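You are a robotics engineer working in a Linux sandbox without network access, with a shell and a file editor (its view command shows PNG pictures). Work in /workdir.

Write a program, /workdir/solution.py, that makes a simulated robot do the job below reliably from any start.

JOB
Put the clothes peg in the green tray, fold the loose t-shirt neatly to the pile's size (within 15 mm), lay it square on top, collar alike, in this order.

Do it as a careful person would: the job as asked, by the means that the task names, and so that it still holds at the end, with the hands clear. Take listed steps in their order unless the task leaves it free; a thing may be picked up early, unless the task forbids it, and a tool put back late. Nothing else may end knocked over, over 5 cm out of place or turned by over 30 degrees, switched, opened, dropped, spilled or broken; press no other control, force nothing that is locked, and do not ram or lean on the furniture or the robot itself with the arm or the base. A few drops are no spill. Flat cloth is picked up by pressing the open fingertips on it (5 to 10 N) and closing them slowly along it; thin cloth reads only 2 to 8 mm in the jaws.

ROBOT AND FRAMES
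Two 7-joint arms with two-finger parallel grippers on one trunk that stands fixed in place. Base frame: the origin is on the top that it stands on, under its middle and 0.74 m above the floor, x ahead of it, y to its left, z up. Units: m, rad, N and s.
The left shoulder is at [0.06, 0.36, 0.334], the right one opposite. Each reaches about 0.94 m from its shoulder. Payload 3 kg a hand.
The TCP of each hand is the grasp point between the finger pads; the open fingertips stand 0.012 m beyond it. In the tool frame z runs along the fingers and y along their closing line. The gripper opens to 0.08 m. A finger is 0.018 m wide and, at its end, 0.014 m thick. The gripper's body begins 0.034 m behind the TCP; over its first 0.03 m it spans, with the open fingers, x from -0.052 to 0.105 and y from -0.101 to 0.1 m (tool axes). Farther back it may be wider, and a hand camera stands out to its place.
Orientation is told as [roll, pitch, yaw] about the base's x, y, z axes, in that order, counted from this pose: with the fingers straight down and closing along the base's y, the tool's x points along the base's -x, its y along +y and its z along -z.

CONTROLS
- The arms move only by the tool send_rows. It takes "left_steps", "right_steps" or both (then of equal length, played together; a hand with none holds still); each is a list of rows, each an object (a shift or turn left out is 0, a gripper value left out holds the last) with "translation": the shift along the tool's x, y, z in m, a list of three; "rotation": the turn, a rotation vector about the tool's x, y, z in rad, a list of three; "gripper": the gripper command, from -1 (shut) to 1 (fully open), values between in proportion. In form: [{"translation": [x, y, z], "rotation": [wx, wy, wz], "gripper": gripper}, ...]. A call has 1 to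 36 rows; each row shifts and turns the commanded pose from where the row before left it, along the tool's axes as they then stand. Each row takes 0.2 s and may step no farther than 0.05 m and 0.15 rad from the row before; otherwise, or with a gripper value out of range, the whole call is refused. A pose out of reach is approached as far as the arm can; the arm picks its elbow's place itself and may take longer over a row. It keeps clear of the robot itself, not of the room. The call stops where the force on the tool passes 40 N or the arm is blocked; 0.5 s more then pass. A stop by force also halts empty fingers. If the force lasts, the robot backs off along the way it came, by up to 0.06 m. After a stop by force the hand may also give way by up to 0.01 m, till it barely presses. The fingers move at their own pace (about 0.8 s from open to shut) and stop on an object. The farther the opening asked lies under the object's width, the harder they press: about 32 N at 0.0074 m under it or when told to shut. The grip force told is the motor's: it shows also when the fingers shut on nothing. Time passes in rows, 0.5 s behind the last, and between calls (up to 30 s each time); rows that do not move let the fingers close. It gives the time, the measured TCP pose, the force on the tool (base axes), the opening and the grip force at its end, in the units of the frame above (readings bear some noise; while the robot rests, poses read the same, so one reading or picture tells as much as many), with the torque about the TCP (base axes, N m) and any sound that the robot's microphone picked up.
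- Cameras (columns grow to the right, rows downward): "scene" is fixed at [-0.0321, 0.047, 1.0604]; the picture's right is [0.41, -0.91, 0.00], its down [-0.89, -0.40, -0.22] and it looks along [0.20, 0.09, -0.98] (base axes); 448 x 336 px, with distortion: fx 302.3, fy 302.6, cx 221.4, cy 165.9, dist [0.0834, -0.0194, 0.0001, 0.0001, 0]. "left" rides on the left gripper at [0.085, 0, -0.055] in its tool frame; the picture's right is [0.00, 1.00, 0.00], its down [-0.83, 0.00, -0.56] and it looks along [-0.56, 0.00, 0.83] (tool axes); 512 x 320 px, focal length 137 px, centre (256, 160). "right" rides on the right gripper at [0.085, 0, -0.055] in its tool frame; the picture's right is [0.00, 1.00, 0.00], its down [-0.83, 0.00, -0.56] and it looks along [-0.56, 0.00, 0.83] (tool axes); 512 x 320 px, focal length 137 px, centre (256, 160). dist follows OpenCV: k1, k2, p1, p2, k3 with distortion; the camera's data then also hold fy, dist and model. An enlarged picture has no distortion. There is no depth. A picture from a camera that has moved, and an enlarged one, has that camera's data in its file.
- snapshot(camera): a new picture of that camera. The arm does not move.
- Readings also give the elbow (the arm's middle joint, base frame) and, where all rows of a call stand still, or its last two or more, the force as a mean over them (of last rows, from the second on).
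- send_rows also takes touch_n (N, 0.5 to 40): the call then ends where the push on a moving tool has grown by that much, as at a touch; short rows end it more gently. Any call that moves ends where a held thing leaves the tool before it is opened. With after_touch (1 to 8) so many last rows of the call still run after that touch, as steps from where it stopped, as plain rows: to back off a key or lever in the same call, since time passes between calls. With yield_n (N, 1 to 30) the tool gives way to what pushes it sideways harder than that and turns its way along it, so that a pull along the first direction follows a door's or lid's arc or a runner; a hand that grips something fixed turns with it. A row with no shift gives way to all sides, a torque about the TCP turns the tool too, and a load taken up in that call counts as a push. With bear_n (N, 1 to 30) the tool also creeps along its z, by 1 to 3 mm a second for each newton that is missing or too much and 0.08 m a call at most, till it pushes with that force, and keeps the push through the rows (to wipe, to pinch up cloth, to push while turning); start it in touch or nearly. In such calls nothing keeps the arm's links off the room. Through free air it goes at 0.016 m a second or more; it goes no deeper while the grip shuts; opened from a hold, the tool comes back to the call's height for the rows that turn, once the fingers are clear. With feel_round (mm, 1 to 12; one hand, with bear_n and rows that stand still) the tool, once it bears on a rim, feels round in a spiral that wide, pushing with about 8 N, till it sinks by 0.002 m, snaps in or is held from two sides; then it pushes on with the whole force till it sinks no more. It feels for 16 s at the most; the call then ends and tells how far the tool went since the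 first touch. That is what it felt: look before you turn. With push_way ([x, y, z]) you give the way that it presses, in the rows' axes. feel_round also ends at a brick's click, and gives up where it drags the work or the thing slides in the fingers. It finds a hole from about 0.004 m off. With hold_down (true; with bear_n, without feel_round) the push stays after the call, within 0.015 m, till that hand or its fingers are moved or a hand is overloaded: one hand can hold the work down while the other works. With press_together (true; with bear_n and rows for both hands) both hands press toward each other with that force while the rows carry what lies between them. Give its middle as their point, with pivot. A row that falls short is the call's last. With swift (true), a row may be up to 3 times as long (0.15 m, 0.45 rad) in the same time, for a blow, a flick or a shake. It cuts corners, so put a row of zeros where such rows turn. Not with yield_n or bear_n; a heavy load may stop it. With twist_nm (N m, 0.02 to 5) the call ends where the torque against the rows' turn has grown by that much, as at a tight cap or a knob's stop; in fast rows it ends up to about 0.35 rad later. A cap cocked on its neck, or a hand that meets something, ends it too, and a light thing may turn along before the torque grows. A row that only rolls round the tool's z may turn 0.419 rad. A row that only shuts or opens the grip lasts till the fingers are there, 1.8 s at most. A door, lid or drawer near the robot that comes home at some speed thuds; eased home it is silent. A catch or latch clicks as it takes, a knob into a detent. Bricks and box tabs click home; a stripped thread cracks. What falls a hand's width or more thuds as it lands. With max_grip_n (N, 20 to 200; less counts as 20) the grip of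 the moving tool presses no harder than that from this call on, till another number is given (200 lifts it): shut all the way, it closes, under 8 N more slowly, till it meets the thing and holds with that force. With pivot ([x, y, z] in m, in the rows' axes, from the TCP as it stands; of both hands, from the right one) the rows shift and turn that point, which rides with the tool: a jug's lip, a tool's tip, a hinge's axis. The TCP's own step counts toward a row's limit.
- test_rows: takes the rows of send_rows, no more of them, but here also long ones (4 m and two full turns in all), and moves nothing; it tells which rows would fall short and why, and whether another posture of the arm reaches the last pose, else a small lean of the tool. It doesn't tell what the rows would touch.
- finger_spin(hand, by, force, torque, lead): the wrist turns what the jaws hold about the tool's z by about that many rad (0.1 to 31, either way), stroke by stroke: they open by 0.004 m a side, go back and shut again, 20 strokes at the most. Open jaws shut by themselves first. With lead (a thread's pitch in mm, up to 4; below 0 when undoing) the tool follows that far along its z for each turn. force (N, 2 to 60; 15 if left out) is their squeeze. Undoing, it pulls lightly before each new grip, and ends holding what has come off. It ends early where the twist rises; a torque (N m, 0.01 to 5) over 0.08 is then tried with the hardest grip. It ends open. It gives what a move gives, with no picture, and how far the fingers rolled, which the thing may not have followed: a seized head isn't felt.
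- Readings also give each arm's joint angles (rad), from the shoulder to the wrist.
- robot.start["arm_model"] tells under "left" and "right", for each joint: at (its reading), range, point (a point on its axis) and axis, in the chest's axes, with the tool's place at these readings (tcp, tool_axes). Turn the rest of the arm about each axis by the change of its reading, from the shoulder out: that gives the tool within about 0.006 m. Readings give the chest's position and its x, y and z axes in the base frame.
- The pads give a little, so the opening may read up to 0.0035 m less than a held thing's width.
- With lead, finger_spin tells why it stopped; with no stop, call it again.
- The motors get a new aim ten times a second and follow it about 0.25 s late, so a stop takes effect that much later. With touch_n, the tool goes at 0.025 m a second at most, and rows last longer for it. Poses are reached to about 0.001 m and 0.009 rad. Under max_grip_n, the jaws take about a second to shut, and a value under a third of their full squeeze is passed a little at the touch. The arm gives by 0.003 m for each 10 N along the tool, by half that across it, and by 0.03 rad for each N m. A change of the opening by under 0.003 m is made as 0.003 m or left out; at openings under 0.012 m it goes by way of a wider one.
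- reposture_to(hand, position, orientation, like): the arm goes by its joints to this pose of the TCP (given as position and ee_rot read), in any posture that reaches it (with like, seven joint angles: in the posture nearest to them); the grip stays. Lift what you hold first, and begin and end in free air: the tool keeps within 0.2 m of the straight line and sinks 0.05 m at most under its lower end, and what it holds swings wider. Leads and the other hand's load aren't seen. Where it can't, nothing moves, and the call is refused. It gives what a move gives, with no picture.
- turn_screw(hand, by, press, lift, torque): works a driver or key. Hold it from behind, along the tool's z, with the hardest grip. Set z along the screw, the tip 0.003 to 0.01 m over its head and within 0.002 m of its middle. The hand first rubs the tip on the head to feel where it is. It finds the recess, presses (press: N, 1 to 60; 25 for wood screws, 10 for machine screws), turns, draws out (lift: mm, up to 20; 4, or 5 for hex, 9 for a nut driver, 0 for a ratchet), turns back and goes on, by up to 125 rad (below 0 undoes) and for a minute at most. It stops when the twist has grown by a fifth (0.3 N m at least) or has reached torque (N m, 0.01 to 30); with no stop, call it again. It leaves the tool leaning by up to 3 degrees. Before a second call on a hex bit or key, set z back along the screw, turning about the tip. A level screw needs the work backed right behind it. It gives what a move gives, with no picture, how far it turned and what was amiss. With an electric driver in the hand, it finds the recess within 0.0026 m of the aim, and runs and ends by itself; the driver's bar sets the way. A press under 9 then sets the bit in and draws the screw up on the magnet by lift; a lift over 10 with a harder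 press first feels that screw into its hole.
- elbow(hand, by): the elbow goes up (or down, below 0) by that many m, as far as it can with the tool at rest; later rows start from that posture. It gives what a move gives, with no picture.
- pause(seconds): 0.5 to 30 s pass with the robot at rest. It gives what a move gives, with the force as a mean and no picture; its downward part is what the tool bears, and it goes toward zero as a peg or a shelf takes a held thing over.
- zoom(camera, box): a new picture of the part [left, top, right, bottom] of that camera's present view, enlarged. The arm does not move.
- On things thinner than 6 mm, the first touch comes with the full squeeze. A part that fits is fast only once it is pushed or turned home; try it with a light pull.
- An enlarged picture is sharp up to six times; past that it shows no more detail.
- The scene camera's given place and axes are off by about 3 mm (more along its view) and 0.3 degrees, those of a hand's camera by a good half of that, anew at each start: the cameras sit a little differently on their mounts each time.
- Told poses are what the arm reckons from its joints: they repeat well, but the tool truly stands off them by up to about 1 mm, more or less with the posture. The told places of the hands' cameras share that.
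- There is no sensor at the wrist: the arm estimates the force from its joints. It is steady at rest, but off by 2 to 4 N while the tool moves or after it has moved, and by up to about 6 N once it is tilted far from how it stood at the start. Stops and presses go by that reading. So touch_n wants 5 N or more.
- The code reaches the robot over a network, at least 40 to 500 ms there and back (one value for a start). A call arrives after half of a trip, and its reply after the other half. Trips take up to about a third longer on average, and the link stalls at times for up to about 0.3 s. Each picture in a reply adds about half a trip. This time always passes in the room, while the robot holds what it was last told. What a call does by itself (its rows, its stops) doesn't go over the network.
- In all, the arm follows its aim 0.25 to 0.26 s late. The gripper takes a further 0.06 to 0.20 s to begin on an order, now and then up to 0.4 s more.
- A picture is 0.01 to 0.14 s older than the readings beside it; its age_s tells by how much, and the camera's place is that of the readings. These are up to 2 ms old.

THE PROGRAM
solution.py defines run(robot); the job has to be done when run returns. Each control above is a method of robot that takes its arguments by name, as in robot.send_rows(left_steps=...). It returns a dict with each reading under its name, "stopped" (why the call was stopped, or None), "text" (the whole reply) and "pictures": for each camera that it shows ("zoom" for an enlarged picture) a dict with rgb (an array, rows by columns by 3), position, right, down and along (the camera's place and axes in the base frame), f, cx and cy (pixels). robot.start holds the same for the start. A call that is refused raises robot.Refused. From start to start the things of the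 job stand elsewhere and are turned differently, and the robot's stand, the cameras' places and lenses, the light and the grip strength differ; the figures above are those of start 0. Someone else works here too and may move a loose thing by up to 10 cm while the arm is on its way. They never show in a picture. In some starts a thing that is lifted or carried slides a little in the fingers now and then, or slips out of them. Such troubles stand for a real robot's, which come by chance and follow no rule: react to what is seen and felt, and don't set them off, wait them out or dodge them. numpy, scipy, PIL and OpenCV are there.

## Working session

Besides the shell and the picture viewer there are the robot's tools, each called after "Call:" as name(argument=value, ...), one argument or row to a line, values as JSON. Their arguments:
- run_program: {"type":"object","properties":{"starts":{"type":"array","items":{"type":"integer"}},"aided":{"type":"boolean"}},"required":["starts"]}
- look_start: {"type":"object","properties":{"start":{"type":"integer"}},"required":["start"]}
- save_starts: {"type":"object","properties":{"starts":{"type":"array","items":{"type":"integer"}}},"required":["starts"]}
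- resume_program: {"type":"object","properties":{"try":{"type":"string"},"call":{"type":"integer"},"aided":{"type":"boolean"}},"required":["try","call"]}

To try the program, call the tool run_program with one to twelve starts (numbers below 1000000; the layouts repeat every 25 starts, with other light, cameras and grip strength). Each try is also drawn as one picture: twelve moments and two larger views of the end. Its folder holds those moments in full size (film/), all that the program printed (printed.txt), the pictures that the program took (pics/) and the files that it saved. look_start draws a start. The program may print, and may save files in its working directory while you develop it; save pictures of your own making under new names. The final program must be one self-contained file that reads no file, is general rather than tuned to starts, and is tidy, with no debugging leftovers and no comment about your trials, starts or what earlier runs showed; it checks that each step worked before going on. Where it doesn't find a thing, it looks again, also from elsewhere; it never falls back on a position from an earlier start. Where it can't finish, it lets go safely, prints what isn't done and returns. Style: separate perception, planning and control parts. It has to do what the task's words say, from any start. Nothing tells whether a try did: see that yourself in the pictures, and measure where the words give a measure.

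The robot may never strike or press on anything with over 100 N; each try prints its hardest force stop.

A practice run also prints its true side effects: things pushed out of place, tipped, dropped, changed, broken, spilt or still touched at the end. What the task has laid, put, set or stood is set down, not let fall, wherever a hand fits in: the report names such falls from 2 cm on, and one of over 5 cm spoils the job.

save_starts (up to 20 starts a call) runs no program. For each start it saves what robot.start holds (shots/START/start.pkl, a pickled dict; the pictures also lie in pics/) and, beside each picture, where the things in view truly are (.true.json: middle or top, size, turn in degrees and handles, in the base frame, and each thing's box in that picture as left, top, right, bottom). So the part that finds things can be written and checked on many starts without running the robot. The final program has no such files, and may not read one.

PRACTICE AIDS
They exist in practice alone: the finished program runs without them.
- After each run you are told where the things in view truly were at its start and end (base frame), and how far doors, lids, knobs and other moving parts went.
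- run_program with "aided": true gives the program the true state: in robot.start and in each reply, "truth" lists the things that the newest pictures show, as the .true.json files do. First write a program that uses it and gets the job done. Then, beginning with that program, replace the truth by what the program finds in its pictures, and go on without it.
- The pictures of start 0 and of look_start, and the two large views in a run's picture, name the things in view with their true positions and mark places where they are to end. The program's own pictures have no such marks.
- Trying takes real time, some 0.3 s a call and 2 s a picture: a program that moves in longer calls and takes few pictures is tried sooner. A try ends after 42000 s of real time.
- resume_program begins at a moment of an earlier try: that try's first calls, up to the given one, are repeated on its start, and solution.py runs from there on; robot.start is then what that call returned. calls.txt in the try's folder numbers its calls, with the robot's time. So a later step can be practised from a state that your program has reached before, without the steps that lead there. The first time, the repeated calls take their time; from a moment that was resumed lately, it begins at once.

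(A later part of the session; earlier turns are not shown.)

```bash
cd /workdir; for d in runs/06[02]_start*; do echo -n "${d##*start}:$(grep -c REFUSED $d/log.txt) "; done; echo; grep -h REFUSED runs/0[56]*/log.txt | sed 's/^\[[^]]*\] //' | cut -c1-150 | sort | uniq -c | sort -rn | head
```

```text
100:0 101:24 102:17 103:3 104:4 105:3 106:0 107:0 108:1 109:1 110:0 111:2 112:0 113:0 114:4 115:4 116:2 117:13 118:0 119:4 120:2 121:2 123:294 124:356 
    805 reposture_to REFUSED it found no way there; nothing moved
```

View /workdir/runs/062_start123/film.png

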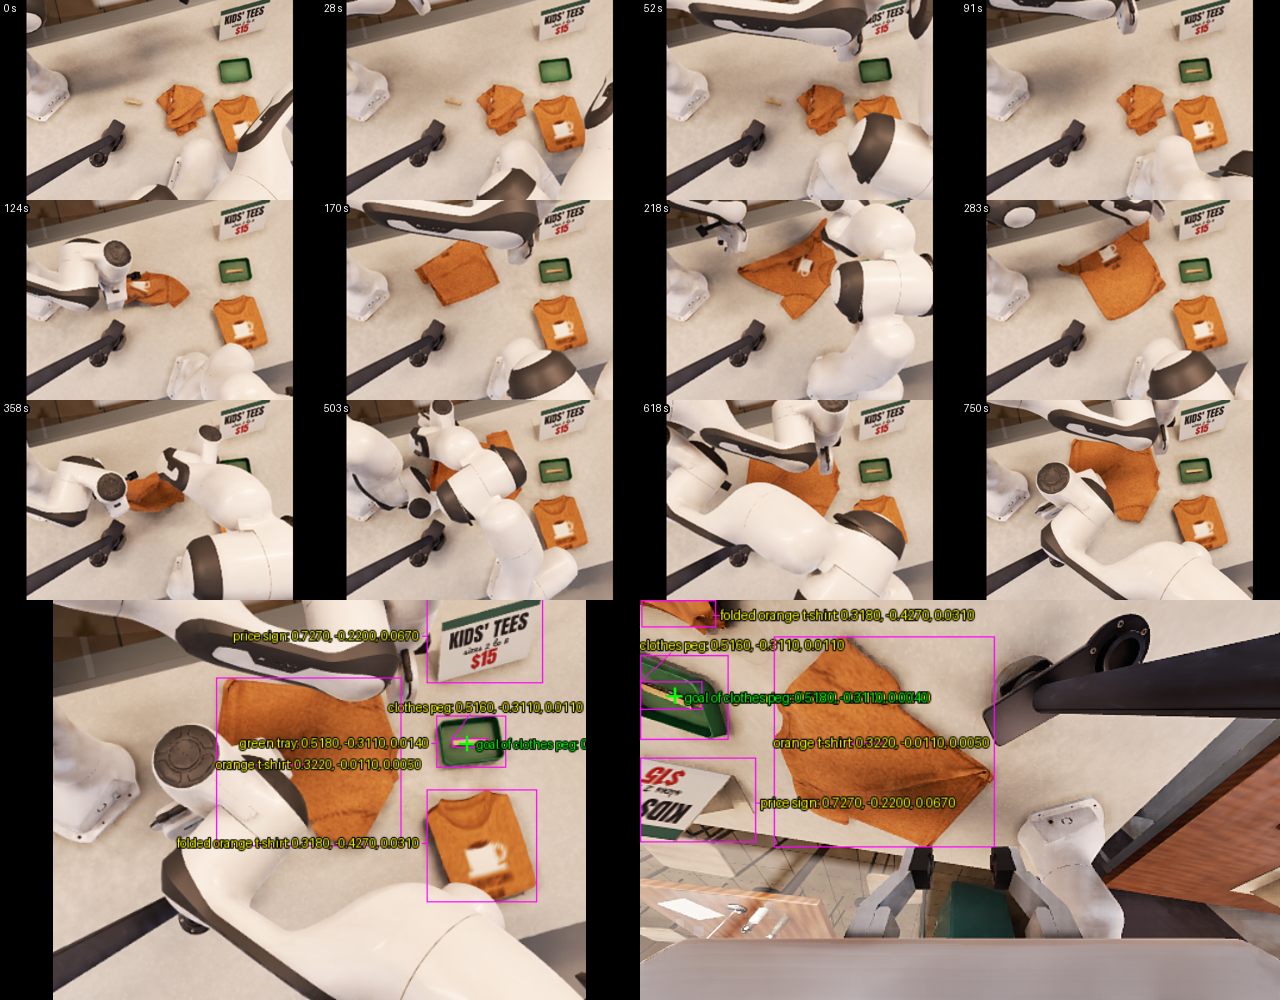

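```bash
cd /workdir; cat src/20_see.py
```

```text
# ================================================================ perception: pictures

CLOTH_WARMTH = 0.25
WORK_AREA = Box((0.25, 0.0), 0.0, (0.5, 0.7))


def project(picture, points):
    """Columns and rows at which points show in a picture, and whether they do."""
    ray = points - np.asarray(picture["position"])
    depth = np.maximum(ray @ picture["along"], 1e-6)
    x, y = ray @ picture["right"] / depth, ray @ picture["down"] / depth
    valid = np.ones(x.shape, bool)
    if picture.get("dist") is not None:
        k1, k2, p1, p2, k3 = picture["dist"]
        r2 = x * x + y * y
        valid, radial = r2 < 2, 1 + r2 * (k1 + r2 * (k2 + r2 * k3))
        x, y = x * radial + 2 * p1 * x * y + p2 * (r2 + 2 * x * x), y * radial + p1 * (r2 + 2 * y * y) + 2 * p2 * x * y
    column, row = picture["cx"] + picture["f"] * x, picture["cy"] + picture.get("fy", picture["f"]) * y
    rows, columns = picture["rgb"].shape[:2]
    valid &= (column > 1) & (column < columns - 2) & (row > 1) & (row < rows - 2)
    return np.where(valid, column, -9).astype("f4"), np.where(valid, row, -9).astype("f4"), valid


def window(picture, spot, radius):
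    """The part of a picture that shows a round area of the table, as left, top, right and bottom; or None."""
    rim = spot + radius * direction(np.linspace(0, 2 * math.pi, 60))[:, None] * np.linspace(0, 1, 12)[:, None]
    columns, rows, valid = project(picture, np.insert(rim, 2, 0.0, axis=-1))
    if valid.sum() < 100:
        return None
    return [int(columns[valid].min()), int(rows[valid].min()), int(columns[valid].max()) + 1, int(rows[valid].max()) + 1]


def disc(radius):
    return cv2.getStructuringElement(cv2.MORPH_ELLIPSE, (2 * round(radius) + 1,) * 2)


class TopView:
    """A picture redrawn as seen from straight above, true to scale at one height, with the table's colour as white."""

    def __init__(self, picture, area, z=0.0, step=0.002):
        self.area, self.step = area, step
        self.local = np.stack(np.meshgrid(*[np.arange(-s / 2, s / 2, step) for s in area.size], indexing="ij"), -1)
        self.points = area.world(self.local)
        columns, rows, self.seen = project(picture, np.insert(self.points, 2, z, axis=-1))
        rgb = cv2.remap(np.asarray(picture["rgb"], "f4"), columns, rows, cv2.INTER_LINEAR) + 4
        pale = self.seen & (rgb.min(-1) > 0.55 * rgb.max(-1)) & (rgb.max(-1) > 70)
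        near = pale & (WORK_AREA.gap(self.points) < 0.1)
        sample = near if near.sum() > 200 else pale
        self.tint = rgb / (np.median(rgb[sample], 0) if sample.any() else 180)
        red, green, blue = np.moveaxis(self.tint, -1, 0)
        self.brightness = self.tint.mean(-1)
        self.warmth = np.where(self.seen, (red - blue) / (red + blue), 0)
        self.greenness = np.where(self.seen, (green - np.maximum(red, blue)) / (green + red), 0)

    def opened(self, mask, radius):
        return cv2.morphologyEx(mask.astype("u1"), cv2.MORPH_OPEN, disc(radius / self.step)) > 0

    def closed(self, mask, radius):
        return cv2.morphologyEx(mask.astype("u1"), cv2.MORPH_CLOSE, disc(radius / self.step)) > 0

    def grown(self, mask, radius):
        return cv2.dilate(mask.astype("u1"), disc(radius / self.step)) > 0

    def blobs(self, mask, least_area):
        """The connected parts of a mask with their holes filled, the largest first."""
        labels, count = ndimage.label(ndimage.binary_fill_holes(mask))
        areas = np.bincount(labels.ravel(), minlength=count + 1) * self.step ** 2
        return [labels == i for i in np.argsort(-areas) if i and areas[i] >= least_area]

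    def outline(self, mask):
        contours = cv2.findContours(mask.astype("u1"), cv2.RETR_EXTERNAL, cv2.CHAIN_APPROX_NONE)[0]
        columns, rows = max(contours, key=len)[:, 0].T
        return self.points[rows, columns]


def box_around(points, angle=None, height=0.0):
    """The smallest box round points, with the long side first unless the heading of its first axis is given."""
    if angle is None:
        _, size, degrees = cv2.minAreaRect(np.asarray(points, "f4"))
        angle = math.radians(degrees + (90 if size[1] > size[0] else 0))
    local = points @ turn_2d(angle)
    low, high = local.min(0), local.max(0)
    return Box(turn_2d(angle) @ (low + high) / 2, angle, high - low, height)


def long_axis(points):
    return float(heading(np.linalg.eigh(np.cov(points.T))[1][:, 1]))


# ================================================================ perception: the table and the things on it

PEG_SIZE, PEG_HEIGHT, TRAY_HEIGHT, PILE_HEIGHT, UNKNOWN_HEIGHT = (0.074, 0.011), 0.017, 0.028, 0.042, 0.15


class Survey:
    """Many pictures laid over each other on the plane of the table."""

    def __init__(self, pictures):
        self.views = [TopView(picture, Box((0.3, 0.0), 0.0, (1.9, 2.3)), 0.0, 0.005) for picture in pictures]
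        self.grid, self.points = self.views[0], self.views[0].points
        for view, picture in zip(self.views, pictures):
            view.seen &= dist(view.points, picture["position"][:2]) < 2.4 * picture["position"][2]
        self.count = sum(view.seen.astype(int) for view in self.views)

    def share(self, test):
        """For each point, the share of the pictures showing it in which it passes a test."""
        return sum((test(view) & view.seen).astype(int) for view in self.views) / np.maximum(self.count, 1)

    def table(self):
        """The box whose sides lie on long, straight steps from bright to dark. It holds the robot's feet."""
        slope = 0
        for view in self.views:
            level = ndimage.gaussian_filter(np.log(view.brightness), 1.0)
            steps = np.stack(np.gradient(level), -1) * ~view.grown(~view.seen, 0.025)[..., None]
            slope = slope + steps / np.maximum(np.linalg.norm(steps, axis=-1, keepdims=True), 0.03)
        slope = slope / np.sqrt(np.maximum(self.count, 1))[..., None]
        strong = np.linalg.norm(slope, axis=-1) > 0.3
        points, slope, feet = self.points[strong], slope[strong], np.array([POST_FOOT, *SHOULDER.values()])

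        def edge(angle, keep=True, beyond=0.04):
            out = direction(angle)
            inwards = np.clip(-slope @ out, 0, None) * (np.abs(slope @ left_of(out)) < 0.4 * np.abs(slope @ out)) * keep
            votes, at = np.histogram(points @ out, np.arange((feet @ out).max() + beyond, 1.6, 0.002), weights=inwards)
            votes = ndimage.gaussian_filter1d(votes, 2.0)
            return votes.max(), at[votes.argmax()] + 0.001

        angles, within = np.radians(np.arange(0, 90, 0.5)), [True] * 4
        for _ in range(3):
            around = lambda angle: [edge(angle + i * math.pi / 2, within[i - 1] & within[i - 3]) for i in range(4)]
            angle = max(angles, key=lambda angle: sum(votes for votes, _ in around(angle)))
            reach = np.array([at for _, at in around(angle)])
            within = [points @ direction(angle + i * math.pi / 2) < reach[i] for i in range(4)]
            angles = angle + np.radians(np.linspace(-0.6, 0.6, 9))
        return Box(turn_2d(angle) @ (reach[:2] - reach[2:]) / 2, angle, reach[:2] + reach[2:])

    def tray_spot(self, table):
        green = (self.share(lambda view: view.greenness > 0.1) > 0.5) & (table.gap(self.points) < 0)
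        blobs = self.grid.blobs(self.grid.opened(green, 0.02), 0.004)
        return self.points[blobs[0]].mean(0) if blobs else None

    def cloth_spots(self, table):
        """The middles of the two broadest patches of cloth."""
        cloth = (self.share(lambda view: view.warmth > CLOTH_WARMTH) >= 0.5) & (table.gap(self.points) < 0.02)
        depth = ndimage.distance_transform_edt(ndimage.binary_fill_holes(cloth)) * self.grid.step
        spots = []
        while len(spots) < 2 and depth.max() > 0.04:
            spots.append(self.points[np.unravel_index(depth.argmax(), depth.shape)])
            depth[dist(self.points, spots[-1]) < 0.15] = 0
        return spots

    def other_things(self, table, known):
        """Boxes round whatever else stands on the table, told by marks that show there from every side."""
        free = table.gap(self.points) < -0.015
        for box in known:
            free &= box.gap(self.points) > 0.035
        for foot in (POST_FOOT, *SHOULDER.values()):
            free &= dist(self.points, foot) > 0.17

        def marked(view):
            detail = np.abs(view.tint - ndimage.gaussian_filter(view.tint, (2, 2, 0))).max(-1)
            return view.closed((detail > 0.1) & free, 0.035)

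        things = self.grid.opened((self.share(marked) > 0.7) & (self.count > 1), 0.02)
        blobs = [self.grid.grown(blob, 0.01) for blob in self.grid.blobs(things, 0.004)]
        return [box_around(self.points[blob], table.angle, UNKNOWN_HEIGHT) for blob in blobs]


def around(spot, size, angle=0.0):
    return Box(spot, angle, (size, size))


def nearest_blob(view, blobs, spot):
    return min(blobs, key=lambda blob: dist(view.points[blob].mean(0), spot), default=None)


def find_tray(picture, spot):
    view = TopView(picture, around(spot, 0.4), TRAY_HEIGHT)
    blob = nearest_blob(view, view.blobs(view.opened(view.closed(view.greenness > 0.06, 0.008), 0.006), 0.007), spot)
    if blob is None or (view.grown(blob, 0.004) & ~view.seen).any():
        return None
    return box_around(view.points[blob], height=TRAY_HEIGHT)


def find_pile(picture, spot, height=PILE_HEIGHT):
    """The box round a folded shirt, its first axis toward the collar, and the share of the box that the shirt fills."""
    view = TopView(picture, around(spot, 0.5), height - PILE_HEIGHT / 2, 0.001)
    cloth = ndimage.binary_fill_holes(view.warmth > CLOTH_WARMTH)
    depth = ndimage.distance_transform_edt(cloth) * view.step
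    core = nearest_blob(view, view.blobs(depth > 0.055, 1e-4), spot)
    if core is None:
        return None, 0.0
    blob = cloth & (ndimage.distance_transform_edt(~core) * view.step < 0.09)
    blob = view.blobs(view.opened(blob, 0.008), 0)[0]
    if (view.grown(blob, 0.003) & ~view.seen).any():
        return None, 0.0
    points = view.points[blob]
    box = box_around(points, height=height)
    for _ in range(2):
        along, across = box.local(view.outline(blob)).T
        sides = [(np.abs(along) < 0.35 * box.size[0]) & (sign * across > 0) for sign in (1, -1)]
        slope = np.mean([np.polyfit(along[side], across[side], 1)[0] for side in sides])
        box = box_around(points, box.angle + slope, height)
    along = box.local(points)[:, 0]
    if along[np.abs(along) > box.size[0] / 2 - 0.02].mean() > 0:
        box.angle = wrap(box.angle + math.pi)
    return box, len(points) * view.step ** 2 / box.size.prod()


def find_peg(picture, area, allowed, z=0.0):
    """The peg as a tan bar in an area, among the points allowed; None if there is no such bar."""
    view = TopView(picture, area, z + 0.8 * PEG_HEIGHT)
    cloth = view.grown(sum(view.blobs(view.warmth > CLOTH_WARMTH + 0.13, 0.002), ~view.seen), 0.006)
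    tan = np.clip(view.warmth, 0, 0.25) * (view.brightness > 0.3) * (view.greenness < 0.03)
    free, offsets = (~cloth).astype("f4"), np.stack(np.mgrid[-25:26, -25:26], -1) * view.step
    mean = lambda kernel: (cv2.filter2D(tan.astype("f4") * free, -1, kernel.astype("f4"))
                           / np.maximum(cv2.filter2D(free, -1, kernel.astype("f4")), 0.6 * kernel.sum()))
    angles, scores = np.radians(np.arange(0, 180, 7.5)), []
    for angle in angles:
        along, across = np.moveaxis(offsets @ turn_2d(angle), -1, 0)
        inside = [mean((np.abs(across) < 0.004) & (np.abs(along - at) < 0.015)) for at in (-0.015, 0.015)]
        beside = [mean((np.abs(across - at) < 0.004) & (np.abs(along) < 0.03)) for at in (-0.017, 0.017)]
        scores.append(np.minimum(*inside) - np.maximum(*beside))
    scores = np.array(scores) * (view.seen & ~cloth & allowed(view.points))
    turn, *at = np.unravel_index(scores.argmax(), scores.shape)
    if scores.max() < 0.11:
        return None
    rough = Box(view.points[tuple(at)], area.angle + angles[turn], (PEG_SIZE[0] + 0.03, PEG_SIZE[1] + 0.012))
    points = view.points[(rough.gap(view.points) < 0) & ~cloth & (tan > tan[tuple(at)] - 0.5 * scores.max())]
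    return Box(points.mean(0), long_axis(points), PEG_SIZE, PEG_HEIGHT) if len(points) > 40 else None
```

```bash
cd /workdir; sed -n 1,260p src/50_plan.py
```

```text
# ================================================================ planning: the room and where things can go

SHIRT_EDGE = np.array([(0, 0.159), (0.08, 0.159), (0.16, 0.159), (0.25, 0.2), (0.33, 0.24), (0.385, 0.15), (0.41, 0.09),
                       (0.43, 0.04)])
SPREAD_EDGE = np.array([(-0.01, 0.16), (0.08, 0.16), (0.16, 0.17), (0.25, 0.21), (0.33, 0.24), (0.36, 0.15), (0.38, 0.05)])
RUMPLED_EDGE = np.array([(0.0, 0.16), (0.08, 0.16), (0.17, 0.18), (0.26, 0.18)])
TRAIL_EDGE = np.array([(-0.09, 0.03), (-0.03, 0.06), (0.04, 0.09), (0.11, 0.1), (0.2, 0.1)])
STACKING_EDGE = np.array([(-0.06, 0.06), (0.46, 0.1)])
FINGERS_AT_HEM = [(-0.035, 0.15)]
EDGE_INSET, SIDE_INSET, RUMPLED_LENGTH = 0.024, 0.017, 0.24
SPREAD_SPAN, SPREAD_DEPTH, HANG_DRAG = 0.45, 0.33, 0.32


def covered_by(edge):
    """Points all over a shape of which one edge is given; the other one is its mirror image."""
    return np.vstack([edge * [1, share] for share in (1, 0.72, 0.36, 0, -0.36, -0.72, -1)])


def area_points(box, spacing=0.04):
    grid = np.meshgrid(*[np.linspace(-s / 2, s / 2, math.ceil(s / spacing) + 1) for s in box.size])
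    return box.world(np.stack(grid, -1).reshape(-1, 2))


def moved(box, centre, angle=None):
    return Box(centre, box.angle if angle is None else angle, box.size, box.height)


class Room:
    """The table and what stands on it. The wall runs behind the long edge that is farther from the pile."""

    def __init__(self, table, pile, tray, others):
        if table.size[1] > table.size[0]:
            table = Box(table.centre, table.angle + math.pi / 2, table.size[::-1])
        if table.local(pile.centre)[1] > 0:
            table = Box(table.centre, table.angle + math.pi, table.size)
        self.table, self.pile, self.pile_home, self.tray, self.others = table, pile, pile, tray, others

    def things(self):
        return [self.pile, self.tray, *self.others]

    def level(self, point):
        return max([thing.height for thing in self.things() if thing.gap(point) < 0.02], default=0.0)

    def wall_gap(self, points):
        """Distance from the wall, which is set back a little over the table's length."""
        local = self.table.local(points)
        inside = self.table.size[0] / 2 - 0.03 - np.abs(local[..., 0])
        before = self.table.size[1] / 2 - 0.015 - local[..., 1]
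        jamb = np.hypot(np.maximum(inside, 0), np.maximum(before, 0)) + np.minimum(np.maximum(inside, before), 0)
        return np.minimum(before + 0.095, jamb)

    def fixed_gap(self, points):
        """Distance from everything on the table but the pile."""
        gaps = [dist(points, base) - BASE_RADIUS for base in SHOULDER.values()] + [dist(points, POST_FOOT) - POST_RADIUS]
        return np.min(gaps + [thing.gap(points) for thing in [self.tray, *self.others]], 0)

    def ease(self, hand, points):
        """A rule of thumb for how far (m) points lie inside the area in which a hand can pinch."""
        reach = dist(points, SHOULDER[hand])
        return np.min([reach - 0.2, 0.8 - reach, dist(points, SHOULDER[OTHER[hand]]) - 0.2, dist(points, POST_FOOT) - 0.125,
                       self.wall_gap(points) - 0.11, points[..., 0] - 0.04, *[t.gap(points) - 0.08 for t in self.others]], 0)

    def pair_ease(self, left, right):
        """The same for both hands at once, whose arms must not cross."""
        gaps, sides = [], []
        for point, start, end in ((left, SHOULDER["right"], right), (right, SHOULDER["left"], left)):
            arm = end - start
            share = np.clip(((point - start) * arm).sum(-1) / (arm * arm).sum(-1), 0, 1)
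            gaps.append(dist(point, start + share[..., None] * arm))
            sides.append((left_of(arm) * (point - start)).sum(-1))
        apart = np.where((sides[0] < 0) & (sides[1] > 0), -1, 1) * np.minimum(*gaps)
        return np.min([self.ease("left", left), self.ease("right", right), (apart - 0.03) / 2], 0)


class Placements:
    """All ways to put a frame on the table before the robot, thinned out by one demand after another."""

    def __init__(self, room, step, turn):
        grid = np.meshgrid(np.arange(0.04, 0.72, step), np.arange(-0.5, 0.5, step), np.radians(np.arange(0, 360, turn)))
        self.room, self.origin, self.angle = room, np.stack(grid[:2], -1).reshape(-1, 2), grid[2].ravel()
        self.least, self.total = np.full(len(self.angle), 1.0), np.zeros(len(self.angle))
        self.demand(-room.table.gap(self.origin))

    def at(self, along, across):
        way = direction(self.angle)
        return self.origin + along * way + across * left_of(way)

    def demand(self, margin):
        self.least, self.total = np.minimum(self.least, margin), self.total + np.minimum(margin, 0.06)
        self.keep(self.least >= min(-0.025, self.least.max() - 0.02))

    def keep(self, chosen):
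        self.origin, self.angle, self.least, self.total = (a[chosen] for a in (self.origin, self.angle, self.least, self.total))

    def pair(self, along, across):
        """Ease with the left hand at that place and the right hand at its mirror image."""
        return self.room.pair_ease(self.at(along, across), self.at(along, -across))

    def clear(self, points, with_pile):
        """Demands that points lie free of other things."""
        self.keep(np.argsort(-self.score())[:6000])
        cover = np.stack([self.at(*point) for point in points], 1)
        self.demand(np.minimum(self.room.fixed_gap(cover) + 0.005, self.room.pile.gap(cover) if with_pile else 1).min(1))

    def score(self):
        return self.least + 0.007 * self.total

    def best(self, count=1):
        """The best frames that differ from each other, each with its least margin."""
        score, chosen = self.score(), []
        while len(chosen) < count and score.max() > -1:
            i = score.argmax()
            chosen.append((Box(self.origin[i], self.angle[i], (0, 0)), self.least[i]))
            score[dist(self.origin, self.origin[i]) + 0.2 * np.abs(wrap(self.angle - self.angle[i])) < 0.035] = -1
        return chosen


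def flat_places(room, side, with_pile=True):
    """Where the shirt can be laid by its hem, the left hand on the given side, and then be folded and taken away."""
    places, corner = Placements(room, 0.0125, 5), BODY_WIDTH / 2 - 0.01
    places.demand(places.pair(0.017, side * corner))
    places.demand(places.pair(0.4, side * corner) + 0.03)
    for sign in (1, -1):
        for point in ((0.017, sign * corner), (0.3, sign * 0.205), (0.385, sign * 0.074)):
            places.demand(-room.table.gap(places.at(*point)))
        ends = [(places.at(0.017, sign * a), places.at(0.3, sign * b)) for a, b in ((corner, 0.205), (0.04, -0.015))]
        places.demand(np.max([np.min([room.pair_ease(*two[::order]) for two in ends], 0) for order in (1, -1)], 0))
    for grip, goal in ((0.39, -0.04), (0.17, 0.445)):
        places.demand(np.max([np.minimum(places.pair(grip, s * 0.07), places.pair(goal, s * 0.07)) for s in (1, -1)], 0))
    places.demand(0.06 * np.cos(heading(room.pile.centre - places.at(0.2, 0)) - places.angle))
    places.clear(covered_by(np.r_[FINGERS_AT_HEM, SHIRT_EDGE]), with_pile)
    places.clear(covered_by(STACKING_EDGE), False)
    return places


def swap_places(room, side):
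    """Where the shirt can be put down by its hem, rumpled, so that the hands can change corners."""
    places, corner = Placements(room, 0.02, 10), BODY_WIDTH / 2 - 0.01
    for sign in (1, -1):
        places.demand(places.pair(0.017, sign * corner))
        places.demand(-room.table.gap(places.at(0, sign * corner)) - 0.01)
        places.demand(0.03 - room.table.gap(places.at(RUMPLED_LENGTH, sign * corner)))
    places.demand(places.pair(RUMPLED_LENGTH, side * corner) + 0.02)
    places.clear(covered_by(np.r_[FINGERS_AT_HEM, RUMPLED_EDGE]), True)
    return places


def spread_places(room, side, with_pile=True):
    """Where the shirt can be laid by two far corners so that its trailing end can be taken up next."""
    places = Placements(room, 0.02, 10)
    places.demand(places.pair(SPREAD_DEPTH, side * SPREAD_SPAN / 2) + 0.01)
    places.demand(places.pair(0.02, side * 0.15))
    places.demand(places.pair(-0.05, side * SPREAD_SPAN / 2) + 0.045)
    for sign in (1, -1):
        places.demand(-room.table.gap(places.at(0, sign * 0.16)) - 0.01)
        places.demand(-room.table.gap(places.at(SPREAD_DEPTH, sign * SPREAD_SPAN / 2)) - 0.005)
    places.clear(covered_by(SPREAD_EDGE), with_pile)
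    return places


def hang_places(room, holder, near):
    """Where one hand can let the shirt's lowest point touch down and draw it out, for the other hand to take."""
    places = Placements(room, 0.02, 10)
    places.demand(room.ease(holder, places.at(-0.07, 0)) + 0.01)
    for tail in ((0.0, 0.0), (0.1, 0.04), (0.1, -0.04)):
        hands = {holder: places.at(HANG_DRAG, 0), OTHER[holder]: places.at(*tail)}
        places.demand(room.pair_ease(**hands))
        places.demand(-room.table.gap(places.at(*tail)) - 0.04)
    towards = unit(SHOULDER[holder] - SHOULDER[OTHER[holder]])
    places.demand(0.1 * direction(places.angle) @ towards - 0.01)
    places.clear(covered_by(TRAIL_EDGE), True)
    places.least = np.minimum(places.least, 0.05) - 0.05 * dist(places.at(0.19, 0), near)
    return places


# ================================================================ planning: moves

HOVER, PINCH_HEIGHT, BITE, BOTH_LAYERS = 0.115, 0.0138, 0.032, 0.0026
PINCH_TURNS, CROSS_GRIPS, LAST_ROLL = (0.0, math.pi / 2), (0.072, 0.076), 0.35


class Move:
    """Waypoints of one hand or both from taking hold to letting go, how far each may be bent, and how to let go.

    Hanging cloth is left to come to rest before the landing, which is made of so many last waypoints."""

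    def __init__(self, paths, slack, step=0.035, inward=(0.0, 0.0), thickness=0.0, release=0.02, wipe=(0.0, 0.0),
                 twist=0.7, either_way=True, landing=0, rest=0.5):
        self.paths, self.slack = {hand: np.array(path) for hand, path in paths.items()}, list(slack)
        self.step, self.inward, self.release, self.wipe = step, np.array(inward), release, np.broadcast_to(wipe, (2, 2))
        self.thickness, self.twist, self.either_way, self.landing, self.rest = thickness, twist, either_way, landing, rest

    def pinch_start(self, grip):
        """The pose of the open hand, and how far it goes along the fingers' line as they close.

        At an edge the inner finger thus stands still, so that it does not draw the cloth along."""
        line = tool_axes(grip[3:])[:, 1]
        sweep = np.clip(2 * line[:2] @ self.inward, -1, 1) * BITE / 2
        return np.r_[grip[:3] - sweep * line + [0, 0, tip_rise(grip[4])], grip[3:]], sweep

    def landing_spot(self):
        return np.mean([path[[-1 - self.landing, -1], :2] for path in self.paths.values()], (0, 1))

    def in_full(self):
        """The paths with two more waypoints at each end: free air, where two hands keep well apart, and the approach
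        before the hold; the wipe and free air after letting go."""
        paths = {}
        for hand, path in self.paths.items():
            wiped = path[-1] + np.r_[self.wipe[HANDS.index(hand)], 0, 0, 0, 0]
            ends = np.array([raised(end, end[2] + HOVER * (end[2] < HOVER)) for end in (path[0], wiped)])
            if len(self.paths) == 2:
                apart = (path - self.paths[OTHER[hand]])[[0, -1], :2]
                ends[:, :2] += unit(apart) * np.maximum(0.24 - dist(apart, 0), 0)[:, None] / 2
            paths[hand] = np.vstack([ends[0], raised(path[0], min(path[0, 2] + 0.04, ends[0, 2])), path, wiped, ends[1]])
        return paths, [LOW, self.slack[0], *self.slack, self.slack[-1], LOW]


def bar(left, right, z):
    """The line between the two hands: its middle, height, heading from right to left, and half its length."""
    return np.r_[(left + right) / 2, z, math.pi / 2 + wrap(heading(left - right) - math.pi / 2), dist(left, right) / 2]


def bar_in(frame, along, across, z):
    """The bar with the left hand at that place in a frame and the right hand at its mirror image."""
    return bar(frame.world([along, across]), frame.world([along, -across]), z)


def paths_of(bars):
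    """Waypoints of both hands for a series of bars; the fingers close across the bar."""
    return {hand: [pose(b[:2] + sign * b[4] * direction(b[3]), b[2], b[3]) for b in bars]
            for hand, sign in zip(HANDS, (1, -1))}


def lift_to(start, goal, lean=(0.0, 0.0)):
    """Bars that rise from start to the height of goal and turn over to it."""
    first = start + np.r_[lean, 0.5 * (goal[2] - start[2]), 0, 0]
    top = np.r_[0.75 * first[:2] + 0.25 * goal[:2], goal[2], start[3], (start[4] + goal[4]) / 2]
    legs = math.ceil(abs(goal[3] - start[3]) / 0.5 + 1e-6)
    return [first, *np.linspace(top, goal, legs + 1)]


def pinch_pose(room, corner, turn):
    """A hold just inside a corner, or as much farther in as keeps the fingers off other things."""
    points = corner.point + np.arange(0.014, 0.1, 0.012)[:, None] * corner.inward
    gaps = np.minimum(room.fixed_gap(points), room.pile.gap(points))
    return pose(points[np.argmax(np.minimum(gaps, 0.033))], PINCH_HEIGHT, heading(corner.inward) + turn)


def hang_move(hand, grip, frame):
    """Lifts the shirt by one point till it hangs free, then draws it out on the table with its lowest point last."""
    yaw = grip[5] + wrap(frame.angle - grip[5], math.pi)
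    stops = [(-0.07, 0.58), (-0.07, 0.53), (HANG_DRAG, 0.22)]
    path = [grip, raised(grip, 0.3)] + [pose(frame.world([along, 0]), z, yaw) for along, z in stops]
    return Move({hand: path}, [PINCHING, ALOFT, ALOFT, ALOFT, ALOFT], step=0.045)


def spread_move(grips, span, frame, side):
    """Draws two held points apart in the air and lays what hangs between them on the table."""
```

```bash
cd /workdir; sed -n '246,256p' runs/062_start123/calls.txt | cut -c1-400; grep -c . runs/062_start123/calls.txt; grep -i 'refus' runs/062_start123/calls.txt | head -3 | cut -c1-300; grep -h 'TEXT' runs/062_start12[34]/calllog.txt | sed 's/[0-9.]\+/N/g' | cut -c1-260 | sort | uniq -c | sort -rn | head -12
```

```text
246 558.0 s reposture_to
247 560.0 s reposture_to
248 562.6 s reposture_to
249 564.2 s reposture_to
250 565.7 s reposture_to
251 567.1 s reposture_to
252 568.4 s reposture_to
253 570.4 s reposture_to
254 571.8 s reposture_to
255 572.7 s reposture_to
256 574.3 s reposture_to
358
      2     TEXT stopped in row N (right hand): the force on the tool changed by as much as was asked; the commanded pose now lies on the row's line, as far along as the tool got
      1     TEXT right hand out of reach, approached as far as the arm can: row N (row N: the arm would meet the other arm; short by N m and N rad)
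```

```bash
cd /workdir; sed -n 260,651p src/50_plan.py
```

```text
    """Draws two held points apart in the air and lays what hangs between them on the table."""
    across = side * min(span, SPREAD_SPAN) / 2
    stops = [(-0.06, 0.44), (-0.06, 0.33), (SPREAD_DEPTH - 0.05, 0.07), (SPREAD_DEPTH, 0.025)]
    lay = [bar_in(frame, along, across, z) for along, z in stops]
    start = bar(grips["left"][:2], grips["right"][:2], np.mean([grip[2] for grip in grips.values()]))
    lift = lift_to(start, lay[0])
    paths = {hand: np.array(path) for hand, path in paths_of([start, *lift, *lay[1:]]).items()}
    for hand, path in paths.items():
        twist = wrap(grips[hand][5] - start[3], math.pi)
        path[:, 5] += grips[hand][5] - start[3] - twist
        path[1, 5] += twist / 2
        path[0] = grips[hand]
    return Move(paths, [PINCHING] + [ALOFT] * (len(lift) + 1) + [LOW, SETTING_DOWN], step=0.04, release=0.035,
                wipe=0.03 * direction(frame.angle), landing=3)


def hem_move(left, right, inward, frame, side, length=SHIRT_LENGTH):
    """Lifts the shirt by the corners of its hem and lays it down collar first, with the hem at the frame's origin."""
    grips = [a + SIDE_INSET * unit(b - a) + EDGE_INSET * inward for a, b in ((left, right), (right, left))]
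    across = side * (BODY_WIDTH / 2 - SIDE_INSET)
    stops = [(length + 0.015, 0.47), (length + 0.005, 0.43), (0.085, 0.1), (0.0, 0.022)]
    lay = [bar_in(frame, 0.015 + along, across, z) for along, z in stops]
    start = bar(*grips, PINCH_HEIGHT)
    lift = lift_to(start, lay[0], 0.1 * inward)
    return Move(paths_of([start, *lift, *lay[1:]]), [PINCHING] + [ALOFT] * (len(lift) + 1) + [LOW, SETTING_DOWN],
                step=0.04, inward=inward, release=0.018, wipe=-0.03 * direction(frame.angle), landing=3)


def fold_arc(grip, goal, yaw, z_end, steepness):
    rise = steepness * dist(grip, goal) / 2
    heights = [PINCH_HEIGHT, 0.02 + 0.6 * rise, 0.022 + rise, max(0.022 + 0.55 * rise, z_end + 0.01), z_end]
    return [pose(grip + share * (goal - grip), z, yaw) for share, z in zip((0, 0.15, 0.5, 0.85, 1), heights)]


def left_hand_left(moves):
    """Two-handed moves, first those in which the arms cross least."""
    return sorted(moves, key=lambda move: (move.paths["right"] - move.paths["left"])[:, 1].mean())


def fold_moves(arcs, thickness, wipe):
    """A fold along two arcs, for either sharing of them between the hands."""
    return left_hand_left(Move(dict(zip(HANDS, arcs[::order])), [PINCHING, LOW, LOW, LOW, SETTING_DOWN], step=0.03,
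                               inward=unit(wipe), thickness=thickness, wipe=wipe) for order in (1, -1))


def sleeve_grip(room, shape, side):
    """Where a sleeve is taken: near its edge, or as much farther in as keeps the fingers off other things."""
    along = 0.315 if side * shape.edge(side, 0.29, 0.32).mean() > BODY_WIDTH / 2 + 0.02 else 0.33
    outer = min(side * shape.edge(side, along - 0.01, along + 0.01).mean() - EDGE_INSET, 0.2)
    grips = np.linspace((along, outer), (along - 0.03, outer - 0.01), 7) * [1, side]
    return grips[np.argmax(np.minimum(room.fixed_gap(shape.frame.world(grips + [0, side * 0.04])), 0.016))]


def side_fold_moves(room, shape, side, lines):
    """Folds one side with its sleeve, so that the fold lies that far across at the hem and at the sleeve."""
    hem = shape.edge(side, 0.015, 0.04).mean() - side * EDGE_INSET
    grips = [(shape.end(-1, hem - side * 0.02, hem).mean() + SIDE_INSET, hem), sleeve_grip(room, shape, side)]
    arcs = [fold_arc(shape.at(a, c), shape.at(a, 2 * line + side * bend - c), shape.frame.angle, z_end, 0.85)
            for (a, c), line, bend, z_end in zip(grips, lines, (0.013, 0.018), (0.028, 0.034))]
    return fold_moves(arcs, BOTH_LAYERS, -side * 0.02 * left_of(direction(shape.frame.angle)))


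def cross_fold_moves(shape, length):
    """Folds the collar's end of a strip, which keeps the given length, over onto the hem's end.

    The fingers take in the slanting edges of the flaps. The arc is high, so that the half that stays is not drawn along."""
    neck, off_middle = shape.neck()
    line, middle = neck - length - 0.012, (off_middle + shape.middle(neck - 0.08, neck - 0.04).mean()) / 2
    stops, moves = ((0, PINCH_HEIGHT), (0.2, 0.11), (0.55, 0.18), (0.85, 0.125), (1, 0.032)), []
    for half in CROSS_GRIPS:
        arcs = []
        for across in (half, -half):
            shoulder = np.median(shape.end(1, middle + 0.8 * across, middle + 1.1 * across))
            inset = abs(shape.edge(np.sign(across), neck - 0.08, neck - 0.05).mean() - middle) - half
            along = np.clip(shoulder - max(0.028, 1.15 * inset + 0.012), neck - 0.07, neck - 0.036)
            grip, goal = shape.at(along, middle + across), shape.at(2 * line - along, across)
            arcs.append([pose(grip + share * (goal - grip), z, shape.frame.angle + math.pi / 2) for share, z in stops])
        moves += fold_moves(arcs, 0.0, -0.03 * direction(shape.frame.angle))
    return moves


def stack_moves(package, pile):
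    """Takes the folded shirt by the corners of its fold and draws it up onto the pile, the collar trailing.

    The hands go high enough not to drag the pile along, and so low that the loose ends never hang free."""
    half, end, moves = max(package.width(0.02, 0.05).mean() / 2 - 0.016, 0.07), 0.016 - pile.size[0] / 2, []
    stops = ((0.14, 0.12), (end + 0.07, 0.125), (end + 0.027, 0.074), (end, 0.032))
    for across in (half, -half):
        bars = [bar_in(package.frame, EDGE_INSET + back, across, z) for back, z in ((0.0, 0.0162), (0.02, 0.08))]
        paths = paths_of(bars + [bar_in(pile, along, across, pile.height + z) for along, z in stops])
        for path in paths.values():
            path[-1][3] = LAST_ROLL * math.sin(pile.angle - path[-1][5])
        moves.append(Move(paths, [PINCHING] + [LEANING] * 5, step=0.025, inward=direction(package.frame.angle),
                          thickness=1.3 * BOTH_LAYERS, release=0.03, wipe=-0.02 * direction(pile.angle), twist=0.4))
    return left_hand_left(moves)


def ideal_shape(frame, half_width=1.0):
    """The outline that a shirt lying in a frame has once it is folded in to a half width."""
    edge = cut(np.r_[SHIRT_EDGE, SHIRT_EDGE[::-1] * [1, -1], SHIRT_EDGE[:1]], [80] * 16)
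    return Shape(frame.world(np.clip(edge, (0.0, -half_width), (1.0, half_width))), frame.centre, frame.angle)


def hem_corners(frame, side):
    """The corners of the hem of a shirt lying in a frame, the one on the given side first."""
    return [frame.world([0, sign * BODY_WIDTH / 2]) for sign in (side, -side)]


class Workplace:
    """Frames in which the shirt can be worked on while the pile stands where it does, each with the left hand's side."""

    START, LANDING, WHOLE = slice(5), slice(-6, None), slice(None)

    def __init__(self, planner):
        self.planner, self.room = planner, planner.room

    def rehearsed(self, places, steps_at):
        """The best of some places in which the arms have room for all steps; a step is a choice of moves and a part."""
        options, rated = [(margin, frame, side) for side in (1, -1) for frame, margin in places(self.room, side).best(6)], []
        for margin, frame, side in sorted(options, key=lambda option: -option[0]):
            least = margin + 0.015
            for moves, part in steps_at(frame, side):
                least = min(least, self.planner.spare_for(moves, part)) if least > -0.03 else least
            rated.append((least, frame, side))
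            if sum(option[0] > 0.006 for option in rated) == 2:
                break
        rated.sort(key=lambda option: -min(option[0], 0.006))
        return [option[1:] for option in rated[:3] if option[0] >= min(rated[0][0] - 0.002, 0.005)]

    def folding(self):
        def steps_at(frame, side):
            flat, strip = ideal_shape(frame), ideal_shape(frame, 0.09)
            package = Shape(strip.outline, frame.world([0.19, 0]), frame.angle + math.pi)
            return [(cross_fold_moves(strip, 0.233)[2:], self.WHOLE),
                    ([hem_move(*hem_corners(frame, side), direction(frame.angle), frame, side)], self.LANDING),
                    (stack_moves(package, stacking_place(package, self.room.pile)), self.WHOLE),
                    *[(side_fold_moves(self.room, flat, sign, (sign * 0.09,) * 2), self.WHOLE) for sign in (1, -1)]]

        return self.rehearsed(flat_places, steps_at)

    def swapping(self):
        def steps_at(frame, side):
            inward = direction(frame.angle)
            return [([hem_move(*hem_corners(frame, -side), inward, *self.folding[0])], self.WHOLE),
                    ([hem_move(*hem_corners(frame, side), inward, frame, side, RUMPLED_LENGTH)], self.LANDING)]

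        return self.rehearsed(swap_places, steps_at)

    def spreading(self):
        def steps_at(frame, side):
            grips = {hand: path[0] for hand, path in paths_of([bar_in(frame, 0.2, side * 0.2, PINCH_HEIGHT)]).items()}
            return [([spread_move(grips, SPREAD_SPAN, frame, side)], self.LANDING),
                    ([hem_move(*hem_corners(frame, side), direction(frame.angle), frame, side)], self.START)]

        return self.rehearsed(spread_places, steps_at)


def handover_place(room, cloth):
    """A free place on the table that both hands reach."""
    spots = area_points(WORK_AREA, 0.02)
    margins = [room.ease(hand, spots) - 0.1 for hand in HANDS] + [
        gap - 0.1 for gap in (-room.table.gap(spots), room.fixed_gap(spots), room.pile.gap(spots), 0.03 - cloth.depth(spots))]
    return Box(spots[np.argmax(np.min(margins, 0))], 0.0, PEG_SIZE)


def peg_moves(planner, peg, tray):
    """Takes the peg across its middle and sets it down along the tray, leaning no more than the room demands."""
    options = []
    for hand, roll, pitch, turn, skew in itertools.product(HANDS, (0, 0.2, -0.2), np.linspace(-0.6, 0.6, 7),
                                                           np.add.outer((0, math.pi), (0, 0.3, -0.3, 0.55, -0.55)).ravel(),
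                                                           (0, 0.4, -0.4)):
        z = 0.0145 + tip_rise(pitch) + 0.03 * abs(roll)
        sweep = wrap(heading(tray.centre - SHOULDER[hand]) - heading(peg.centre - SHOULDER[hand]))
        yaw = peg.angle + turn
        end = yaw + sweep + wrap(tray.angle + skew - yaw - sweep, math.pi)
        path = [pose(peg.centre, z, yaw, pitch, roll), pose(peg.centre, 0.13, yaw, pitch, roll),
                pose(tray.centre, 0.2, end, pitch, roll), pose(tray.centre, z + 0.006, end, pitch, roll)]
        options.append((hand, path, 0.03 * abs(roll) + 0.012 * (abs(pitch) + abs(wrap(turn, math.pi)) + abs(skew))))
    worth = np.concatenate([np.minimum(planner.standing_spare({hand: [o[1][::3] for o in options if o[0] == hand]}).min(-1), 0.02)
                            for hand in HANDS]) - [o[2] for o in options]
    return (Move({options[i][0]: options[i][1]}, [RIGID, LOW, LOW, (0.1, 0.15, 0.1)], step=0.045, release=0.028,
                 twist=0.0, either_way=False) for i in np.argsort(-worth))


# ================================================================ planning: sliding the tray and the pile

MOST_SLANT, MOST_CURVE, FINGER_REACH, PUSH_LEAN = 0.5, 6.0, 0.003, 0.4


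def tray_parking_place(room, cloth):
    """If the tray leaves no room to fold the shirt, a place aside to which it can be slid in a straight line; else None."""
    if any(flat_places(room, side, False).least.max() > -0.007 for side in (1, -1)):
        return None
    bare = copy.copy(room)
    bare.tray = moved(room.tray, POST_FOOT - 1)
    needed = [places_for(bare, side, False).best()[0][0].world(covered_by(edge))
              for places_for, edge in ((flat_places, SHIRT_EDGE), (spread_places, SPREAD_EDGE)) for side in (1, -1)]
    spots = area_points(room.table, 0.025)
    ways = np.linspace(room.tray.centre, spots, 16)
    gaps = np.min([bare.fixed_gap(ways), room.pile.gap(ways), -room.table.gap(ways), -cloth.depth(ways)], 0) - 0.08
    ease = np.max([room.ease(hand, ways).min(0) for hand in HANDS], 0)
    possible = (gaps.min(0) >= np.minimum(gaps[0], 0)) & (ease > 0)
    aside = dist(spots[:, None], np.vstack([*needed, area_points(room.pile)])).min(1)
    worth = np.minimum(aside, 0.18) - 0.05 * dist(spots, room.tray.centre)
    return moved(room.tray, spots[possible][worth[possible].argmax()]) if possible.any() else None


def tray_moves(tray, goal):
    """Slides the tray with the open fingertips on its floor, one on each side of the peg."""
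    ends = [pose(tray.centre, 0.013, tray.angle), pose(goal.centre, 0.013, tray.angle + wrap(goal.angle - tray.angle, math.pi))]
    return [Move({hand: np.linspace(*ends, 4)}, [RIGID] * 4, twist=0.0) for hand in HANDS]


def arc_places(starts, ends, count):
    """Even steps of a slide round one fixed centre from one place (x, y, angle) to another: centres and angles."""
    starts, change, shares = starts[..., None, :], (ends - starts)[..., None, :], np.linspace(0, 1, count)
    shift, turn = change[..., :2], change[..., 2]
    chord = dist(shift, 0) * shares * np.sinc(shares * turn / (2 * math.pi)) / np.sinc(turn / (2 * math.pi))
    way = direction(heading(shift) + (shares - 1) * turn / 2)
    return starts[..., :2] + chord[..., None] * way, starts[..., 2] + shares * turn


def pile_gap(room, centres, angles, cloth):
    """Room (m) round the pile at many places; cloth is the outline of the loose shirt."""
    outlines = [cut(thing.corners()[[0, 1, 2, 3, 0]], [5] * 4) for thing in (room.tray, *room.others)]
    points = np.vstack([*SHOULDER.values(), POST_FOOT, *outlines, cloth[::1 + len(cloth) // 40]])
    radii, way = np.r_[BASE_RADIUS, BASE_RADIUS, POST_RADIUS, np.zeros(len(points) - 3)], direction(angles)
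    over = [np.abs(axis @ points.T - (axis * centres).sum(-1, keepdims=True)) - size / 2
            for axis, size in zip((way, left_of(way)), room.pile.size)]
    gaps = np.hypot(*np.maximum(over, 0)) + np.minimum(np.maximum(*over), 0) - radii
    return np.minimum(gaps.min(-1), -room.table.gap(centres) - 0.085)


def parking_place(room, cloth):
    """Where the pile leaves enough room to spread and fold the shirt, as near its home as can be."""
    home, scores = room.pile_home, []
    spots = area_points(Box(home.centre, room.table.angle, (0.599, 0.279)), 0.02)
    in_reach = np.max([room.ease(hand, spots) for hand in HANDS], 0) > 0.02
    spots = np.vstack([room.pile.centre, spots[in_reach & (pile_gap(room, spots, home.angle, cloth) > 0.015)]])
    for places_for, edge in ((flat_places, SHIRT_EDGE), (spread_places, SPREAD_EDGE)):
        by_side = []
        for places in (places_for(room, side, False) for side in (1, -1)):
            places.keep(np.argsort(-places.least)[:200])
            cover = np.stack([places.at(*point) for point in covered_by(edge)], 1)
            by_side.append([np.minimum(places.least, moved(home, s).gap(cover).min(1) - 0.012).max() for s in spots])
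        scores.append(np.max(by_side, 0))
    effort = 0.02 * dist(spots, home.centre) + 0.004 * (dist(spots, room.pile.centre) > 0)
    return moved(home, spots[np.argmax(np.minimum(scores, 0.03).T @ [1, 0.5] - effort)])


def stacking_place(package, pile):
    """The pile in line before the fold of the folded shirt."""
    return moved(pile, package.at(-0.04 - pile.size[0] / 2, 0), package.frame.angle)


class Sliding:
    """Finds a way of few strokes by which one hand at a time slides the pile to a goal, past the other things."""

    def __init__(self, planner, goal, tolerance, cloth=np.empty((0, 2))):
        self.planner, self.room, self.goal, self.cloth = planner, planner.room, goal, cloth
        self.tolerance = np.array(tolerance)[[0, 0, 1]]
        ends, random = np.array([self.place(goal), self.place(self.room.pile)]), np.random.default_rng(0)
        places = ends[0] + random.random((3000, 1)) ** 1.5 * (ends[1] - ends[0]) + random.normal(0, (0.08, 0.08, 0.35), (3000, 3))
        misses = np.array([m for m in itertools.product((0, -0.4, 0.4, -0.8, 0.8), repeat=3) if math.hypot(*m[:2]) < 0.85])
        free = places[pile_gap(self.room, places[:, :2], places[:, 2], cloth) > 0][:450]
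        self.places = np.vstack([ends[0] + misses * self.tolerance, free])
        self.at_end = np.r_[misses ** 2 @ [3, 3, 2], np.full(len(free), np.inf)]
        self.costs = np.array([self.stroke_costs(start) for start in self.places])

    def place(self, pile):
        return np.r_[pile.centre, self.goal.angle + wrap(pile.angle - self.goal.angle)]

    def miss(self):
        """How far the pile is from the goal, as a share of what is allowed."""
        off = (self.place(self.room.pile) - self.place(self.goal)) / self.tolerance
        return max(dist(off[:2], 0), abs(off[2]))

    def stroke_costs(self, start):
        """The effort and risk of a stroke from one place to each of the others."""
        costs, possible = np.full(len(self.places), np.inf), self.possible(start, self.places)
        ends = self.places[possible]
        gaps = pile_gap(self.room, *arc_places(start, ends, 7), self.cloth)
        gap = gaps[:, 1:].min(1) - np.minimum(gaps[:, 0], 0)
        poses = self.hand_poses(start, ends)
        wrists = poses[..., :2] + 0.2 * poses[..., 4:5] * direction(poses[..., 5])
        ease = np.max([np.minimum(self.room.ease(hand, wrists), dist(wrists, SHOULDER[hand]) - self.NEAREST).min(1)
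                       for hand in HANDS], 0)
        risk = 80 * np.maximum(0.02 - np.minimum(gap, ease + 0.01), 0) + self.risk(start, ends)
        costs[possible] = np.where((gap > -0.005) & (ease > -0.03), 1 + 3 * dist(ends[:, :2], start[:2]) + risk, np.inf)
        return costs

    def moves_in_reach(self, start, end):
        return (move for move in self.moves(start, end) if self.planner.standing_spare(move.paths).min() > -0.003)

    def way(self, first_costs):
        """The places on the best way from the pile to the goal, by their numbers."""
        to_go = self.at_end
        for _ in range(7):
            to_go = np.minimum(self.at_end, (self.costs + to_go).min(1))
        if np.isinf(first_costs + to_go).all():
            raise NoRoom("there is no way for the pile")
        stops = [np.argmin(first_costs + to_go)]
        while to_go[stops[-1]] < self.at_end[stops[-1]]:
            stops.append(np.argmin(self.costs[stops[-1]] + to_go))
        return stops

    def next_stroke(self):
        """Where the next stroke takes the pile, the hand's route and the idle arm's posture."""
        pile, start = self.room.pile, self.place(self.room.pile)
        first_costs = self.stroke_costs(start)
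        self.room.pile = Box(pile.centre, pile.angle, pile.size)
        try:
            for _ in range(300):
                stops = self.way(first_costs)
                end = self.places[stops[0]]
                hard = [leg for leg in zip(stops, stops[1:]) if not any(self.moves_in_reach(*self.places[list(leg)]))]
                if hard:
                    self.costs[tuple(zip(*hard))] = np.inf
                    continue
                with contextlib.suppress(NoRoom):
                    return moved(pile, end[:2], end[2]), *self.planner.choose(self.moves_in_reach(start, end), most=4)[1:]
                first_costs[stops[0]] = np.inf
        finally:
            self.room.pile = pile
        raise NoRoom("there is no way for the pile")


class Dragging(Sliding):
    """Strokes with the open fingertips on top of the bare pile. They creep on it, so they go farther than it does."""

    NEAREST = 0.2

    def possible(self, start, ends):
        return (dist(ends[..., :2], start[:2]) < 0.2) & (np.abs(ends[..., 2] - start[2]) < 0.8)

    def risk(self, start, ends):
        return 0.5 * (ends[..., 2] - start[2]) ** 2

    def hand_poses(self, start, ends):
        centres, angles = arc_places(start, ends, 4)
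        shift = centres[..., -1:, :] - start[:2]
        touch = centres + np.linspace(-0.1, 0.02, 4)[:, None] * shift + np.linspace(0, 0.003, 4)[:, None] * unit(shift)
        return poses_of(touch, PILE_HEIGHT + 0.008, 1.3 * (angles - angles.mean(-1, keepdims=True)))

    def moves(self, start, end):
        path = self.hand_poses(start, end)
        middle = path[:, :2].mean(0)
        hands = sorted(HANDS, key=lambda hand: abs(dist(middle, SHOULDER[hand]) - 0.5))
        return [Move({hand: path + [0, 0, 0, 0, lean, heading(middle - SHOULDER[hand])]}, [RIGID] * 4, twist=0.5,
                     either_way=False) for lean in (0.0, 0.3, 0.5, 0.7) for hand in hands]


class Pushing(Sliding):
    """Strokes with the open fingers against a side of the pile; the hand leans back to clear what lies on it."""

    NEAREST = 0.275

    def pushed_side(self, start, ends):
        """The side that is pushed: its heading from the pile's, its depth, half its width, and how far to the left of its
        middle the push has to act. Then how near the stroke comes to what friction allows, 1 being the most."""
        shift, turn = ends[..., :2] - start[:2], ends[..., 2] - start[2]
        own = wrap(heading(shift) - start[2] - turn / 2)
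        quarter = np.round(own / (math.pi / 2)).astype(int)
        depth, half = self.room.pile.size[[quarter % 2, 1 - quarter % 2]] / 2
        slant, curve = own - quarter * math.pi / 2, turn / np.maximum(dist(shift, 0), 1e-6)
        offset = -depth * (0.7 * np.tan(slant) + 0.9 * depth * curve)
        strain = np.abs([slant / MOST_SLANT, curve / MOST_CURVE, offset / (half - 0.04)]).max(0)
        return quarter * math.pi / 2, depth, half, offset, strain

    def possible(self, start, ends):
        strain = self.pushed_side(start, ends)[-1]
        return (dist(ends[:, :2], start[:2]) < 0.3) & (np.abs(ends[:, 2] - start[2]) < 1.0) & (strain < 1)

    def risk(self, start, ends):
        finger_gap = self.room.fixed_gap(self.hand_poses(start, ends)[..., :2]).min(-1)
        shortness = np.maximum(1 - dist(ends[:, :2], start[:2]) / 0.09, 0)
        return 2.5 * self.pushed_side(start, ends)[-1] ** 4 + 1.5 * shortness + np.where(finger_gap > 0.055, 0, np.inf)

    def hand_poses(self, start, ends):
        side, depth, half, offset, _ = (np.asarray(value)[..., None] for value in self.pushed_side(start, ends))
        centres, angles = arc_places(start, ends, 5)
        steps, back = [0, 0, 1, 2, 3, 4, 4], depth + FINGER_REACH + np.array([0.04, 0, 0, 0, 0, 0, 0.025])
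        way, offset = direction(angles[..., steps] + side), np.clip(offset, 0.065 - half, half - 0.065)
        touch = centres[..., steps, :] - back[..., None] * way + offset[..., None] * left_of(way)
        return poses_of(touch, 0.0205, angles[..., steps] + side + math.pi, PUSH_LEAN)

    def moves(self, start, end):
        return [Move({hand: self.hand_poses(start, end)}, [(0.0, 0.05, 0.0)] * 7, twist=0.0, either_way=False)
                for hand in sorted(HANDS, key=lambda hand: dist(SHOULDER[hand], end[:2]))]
```

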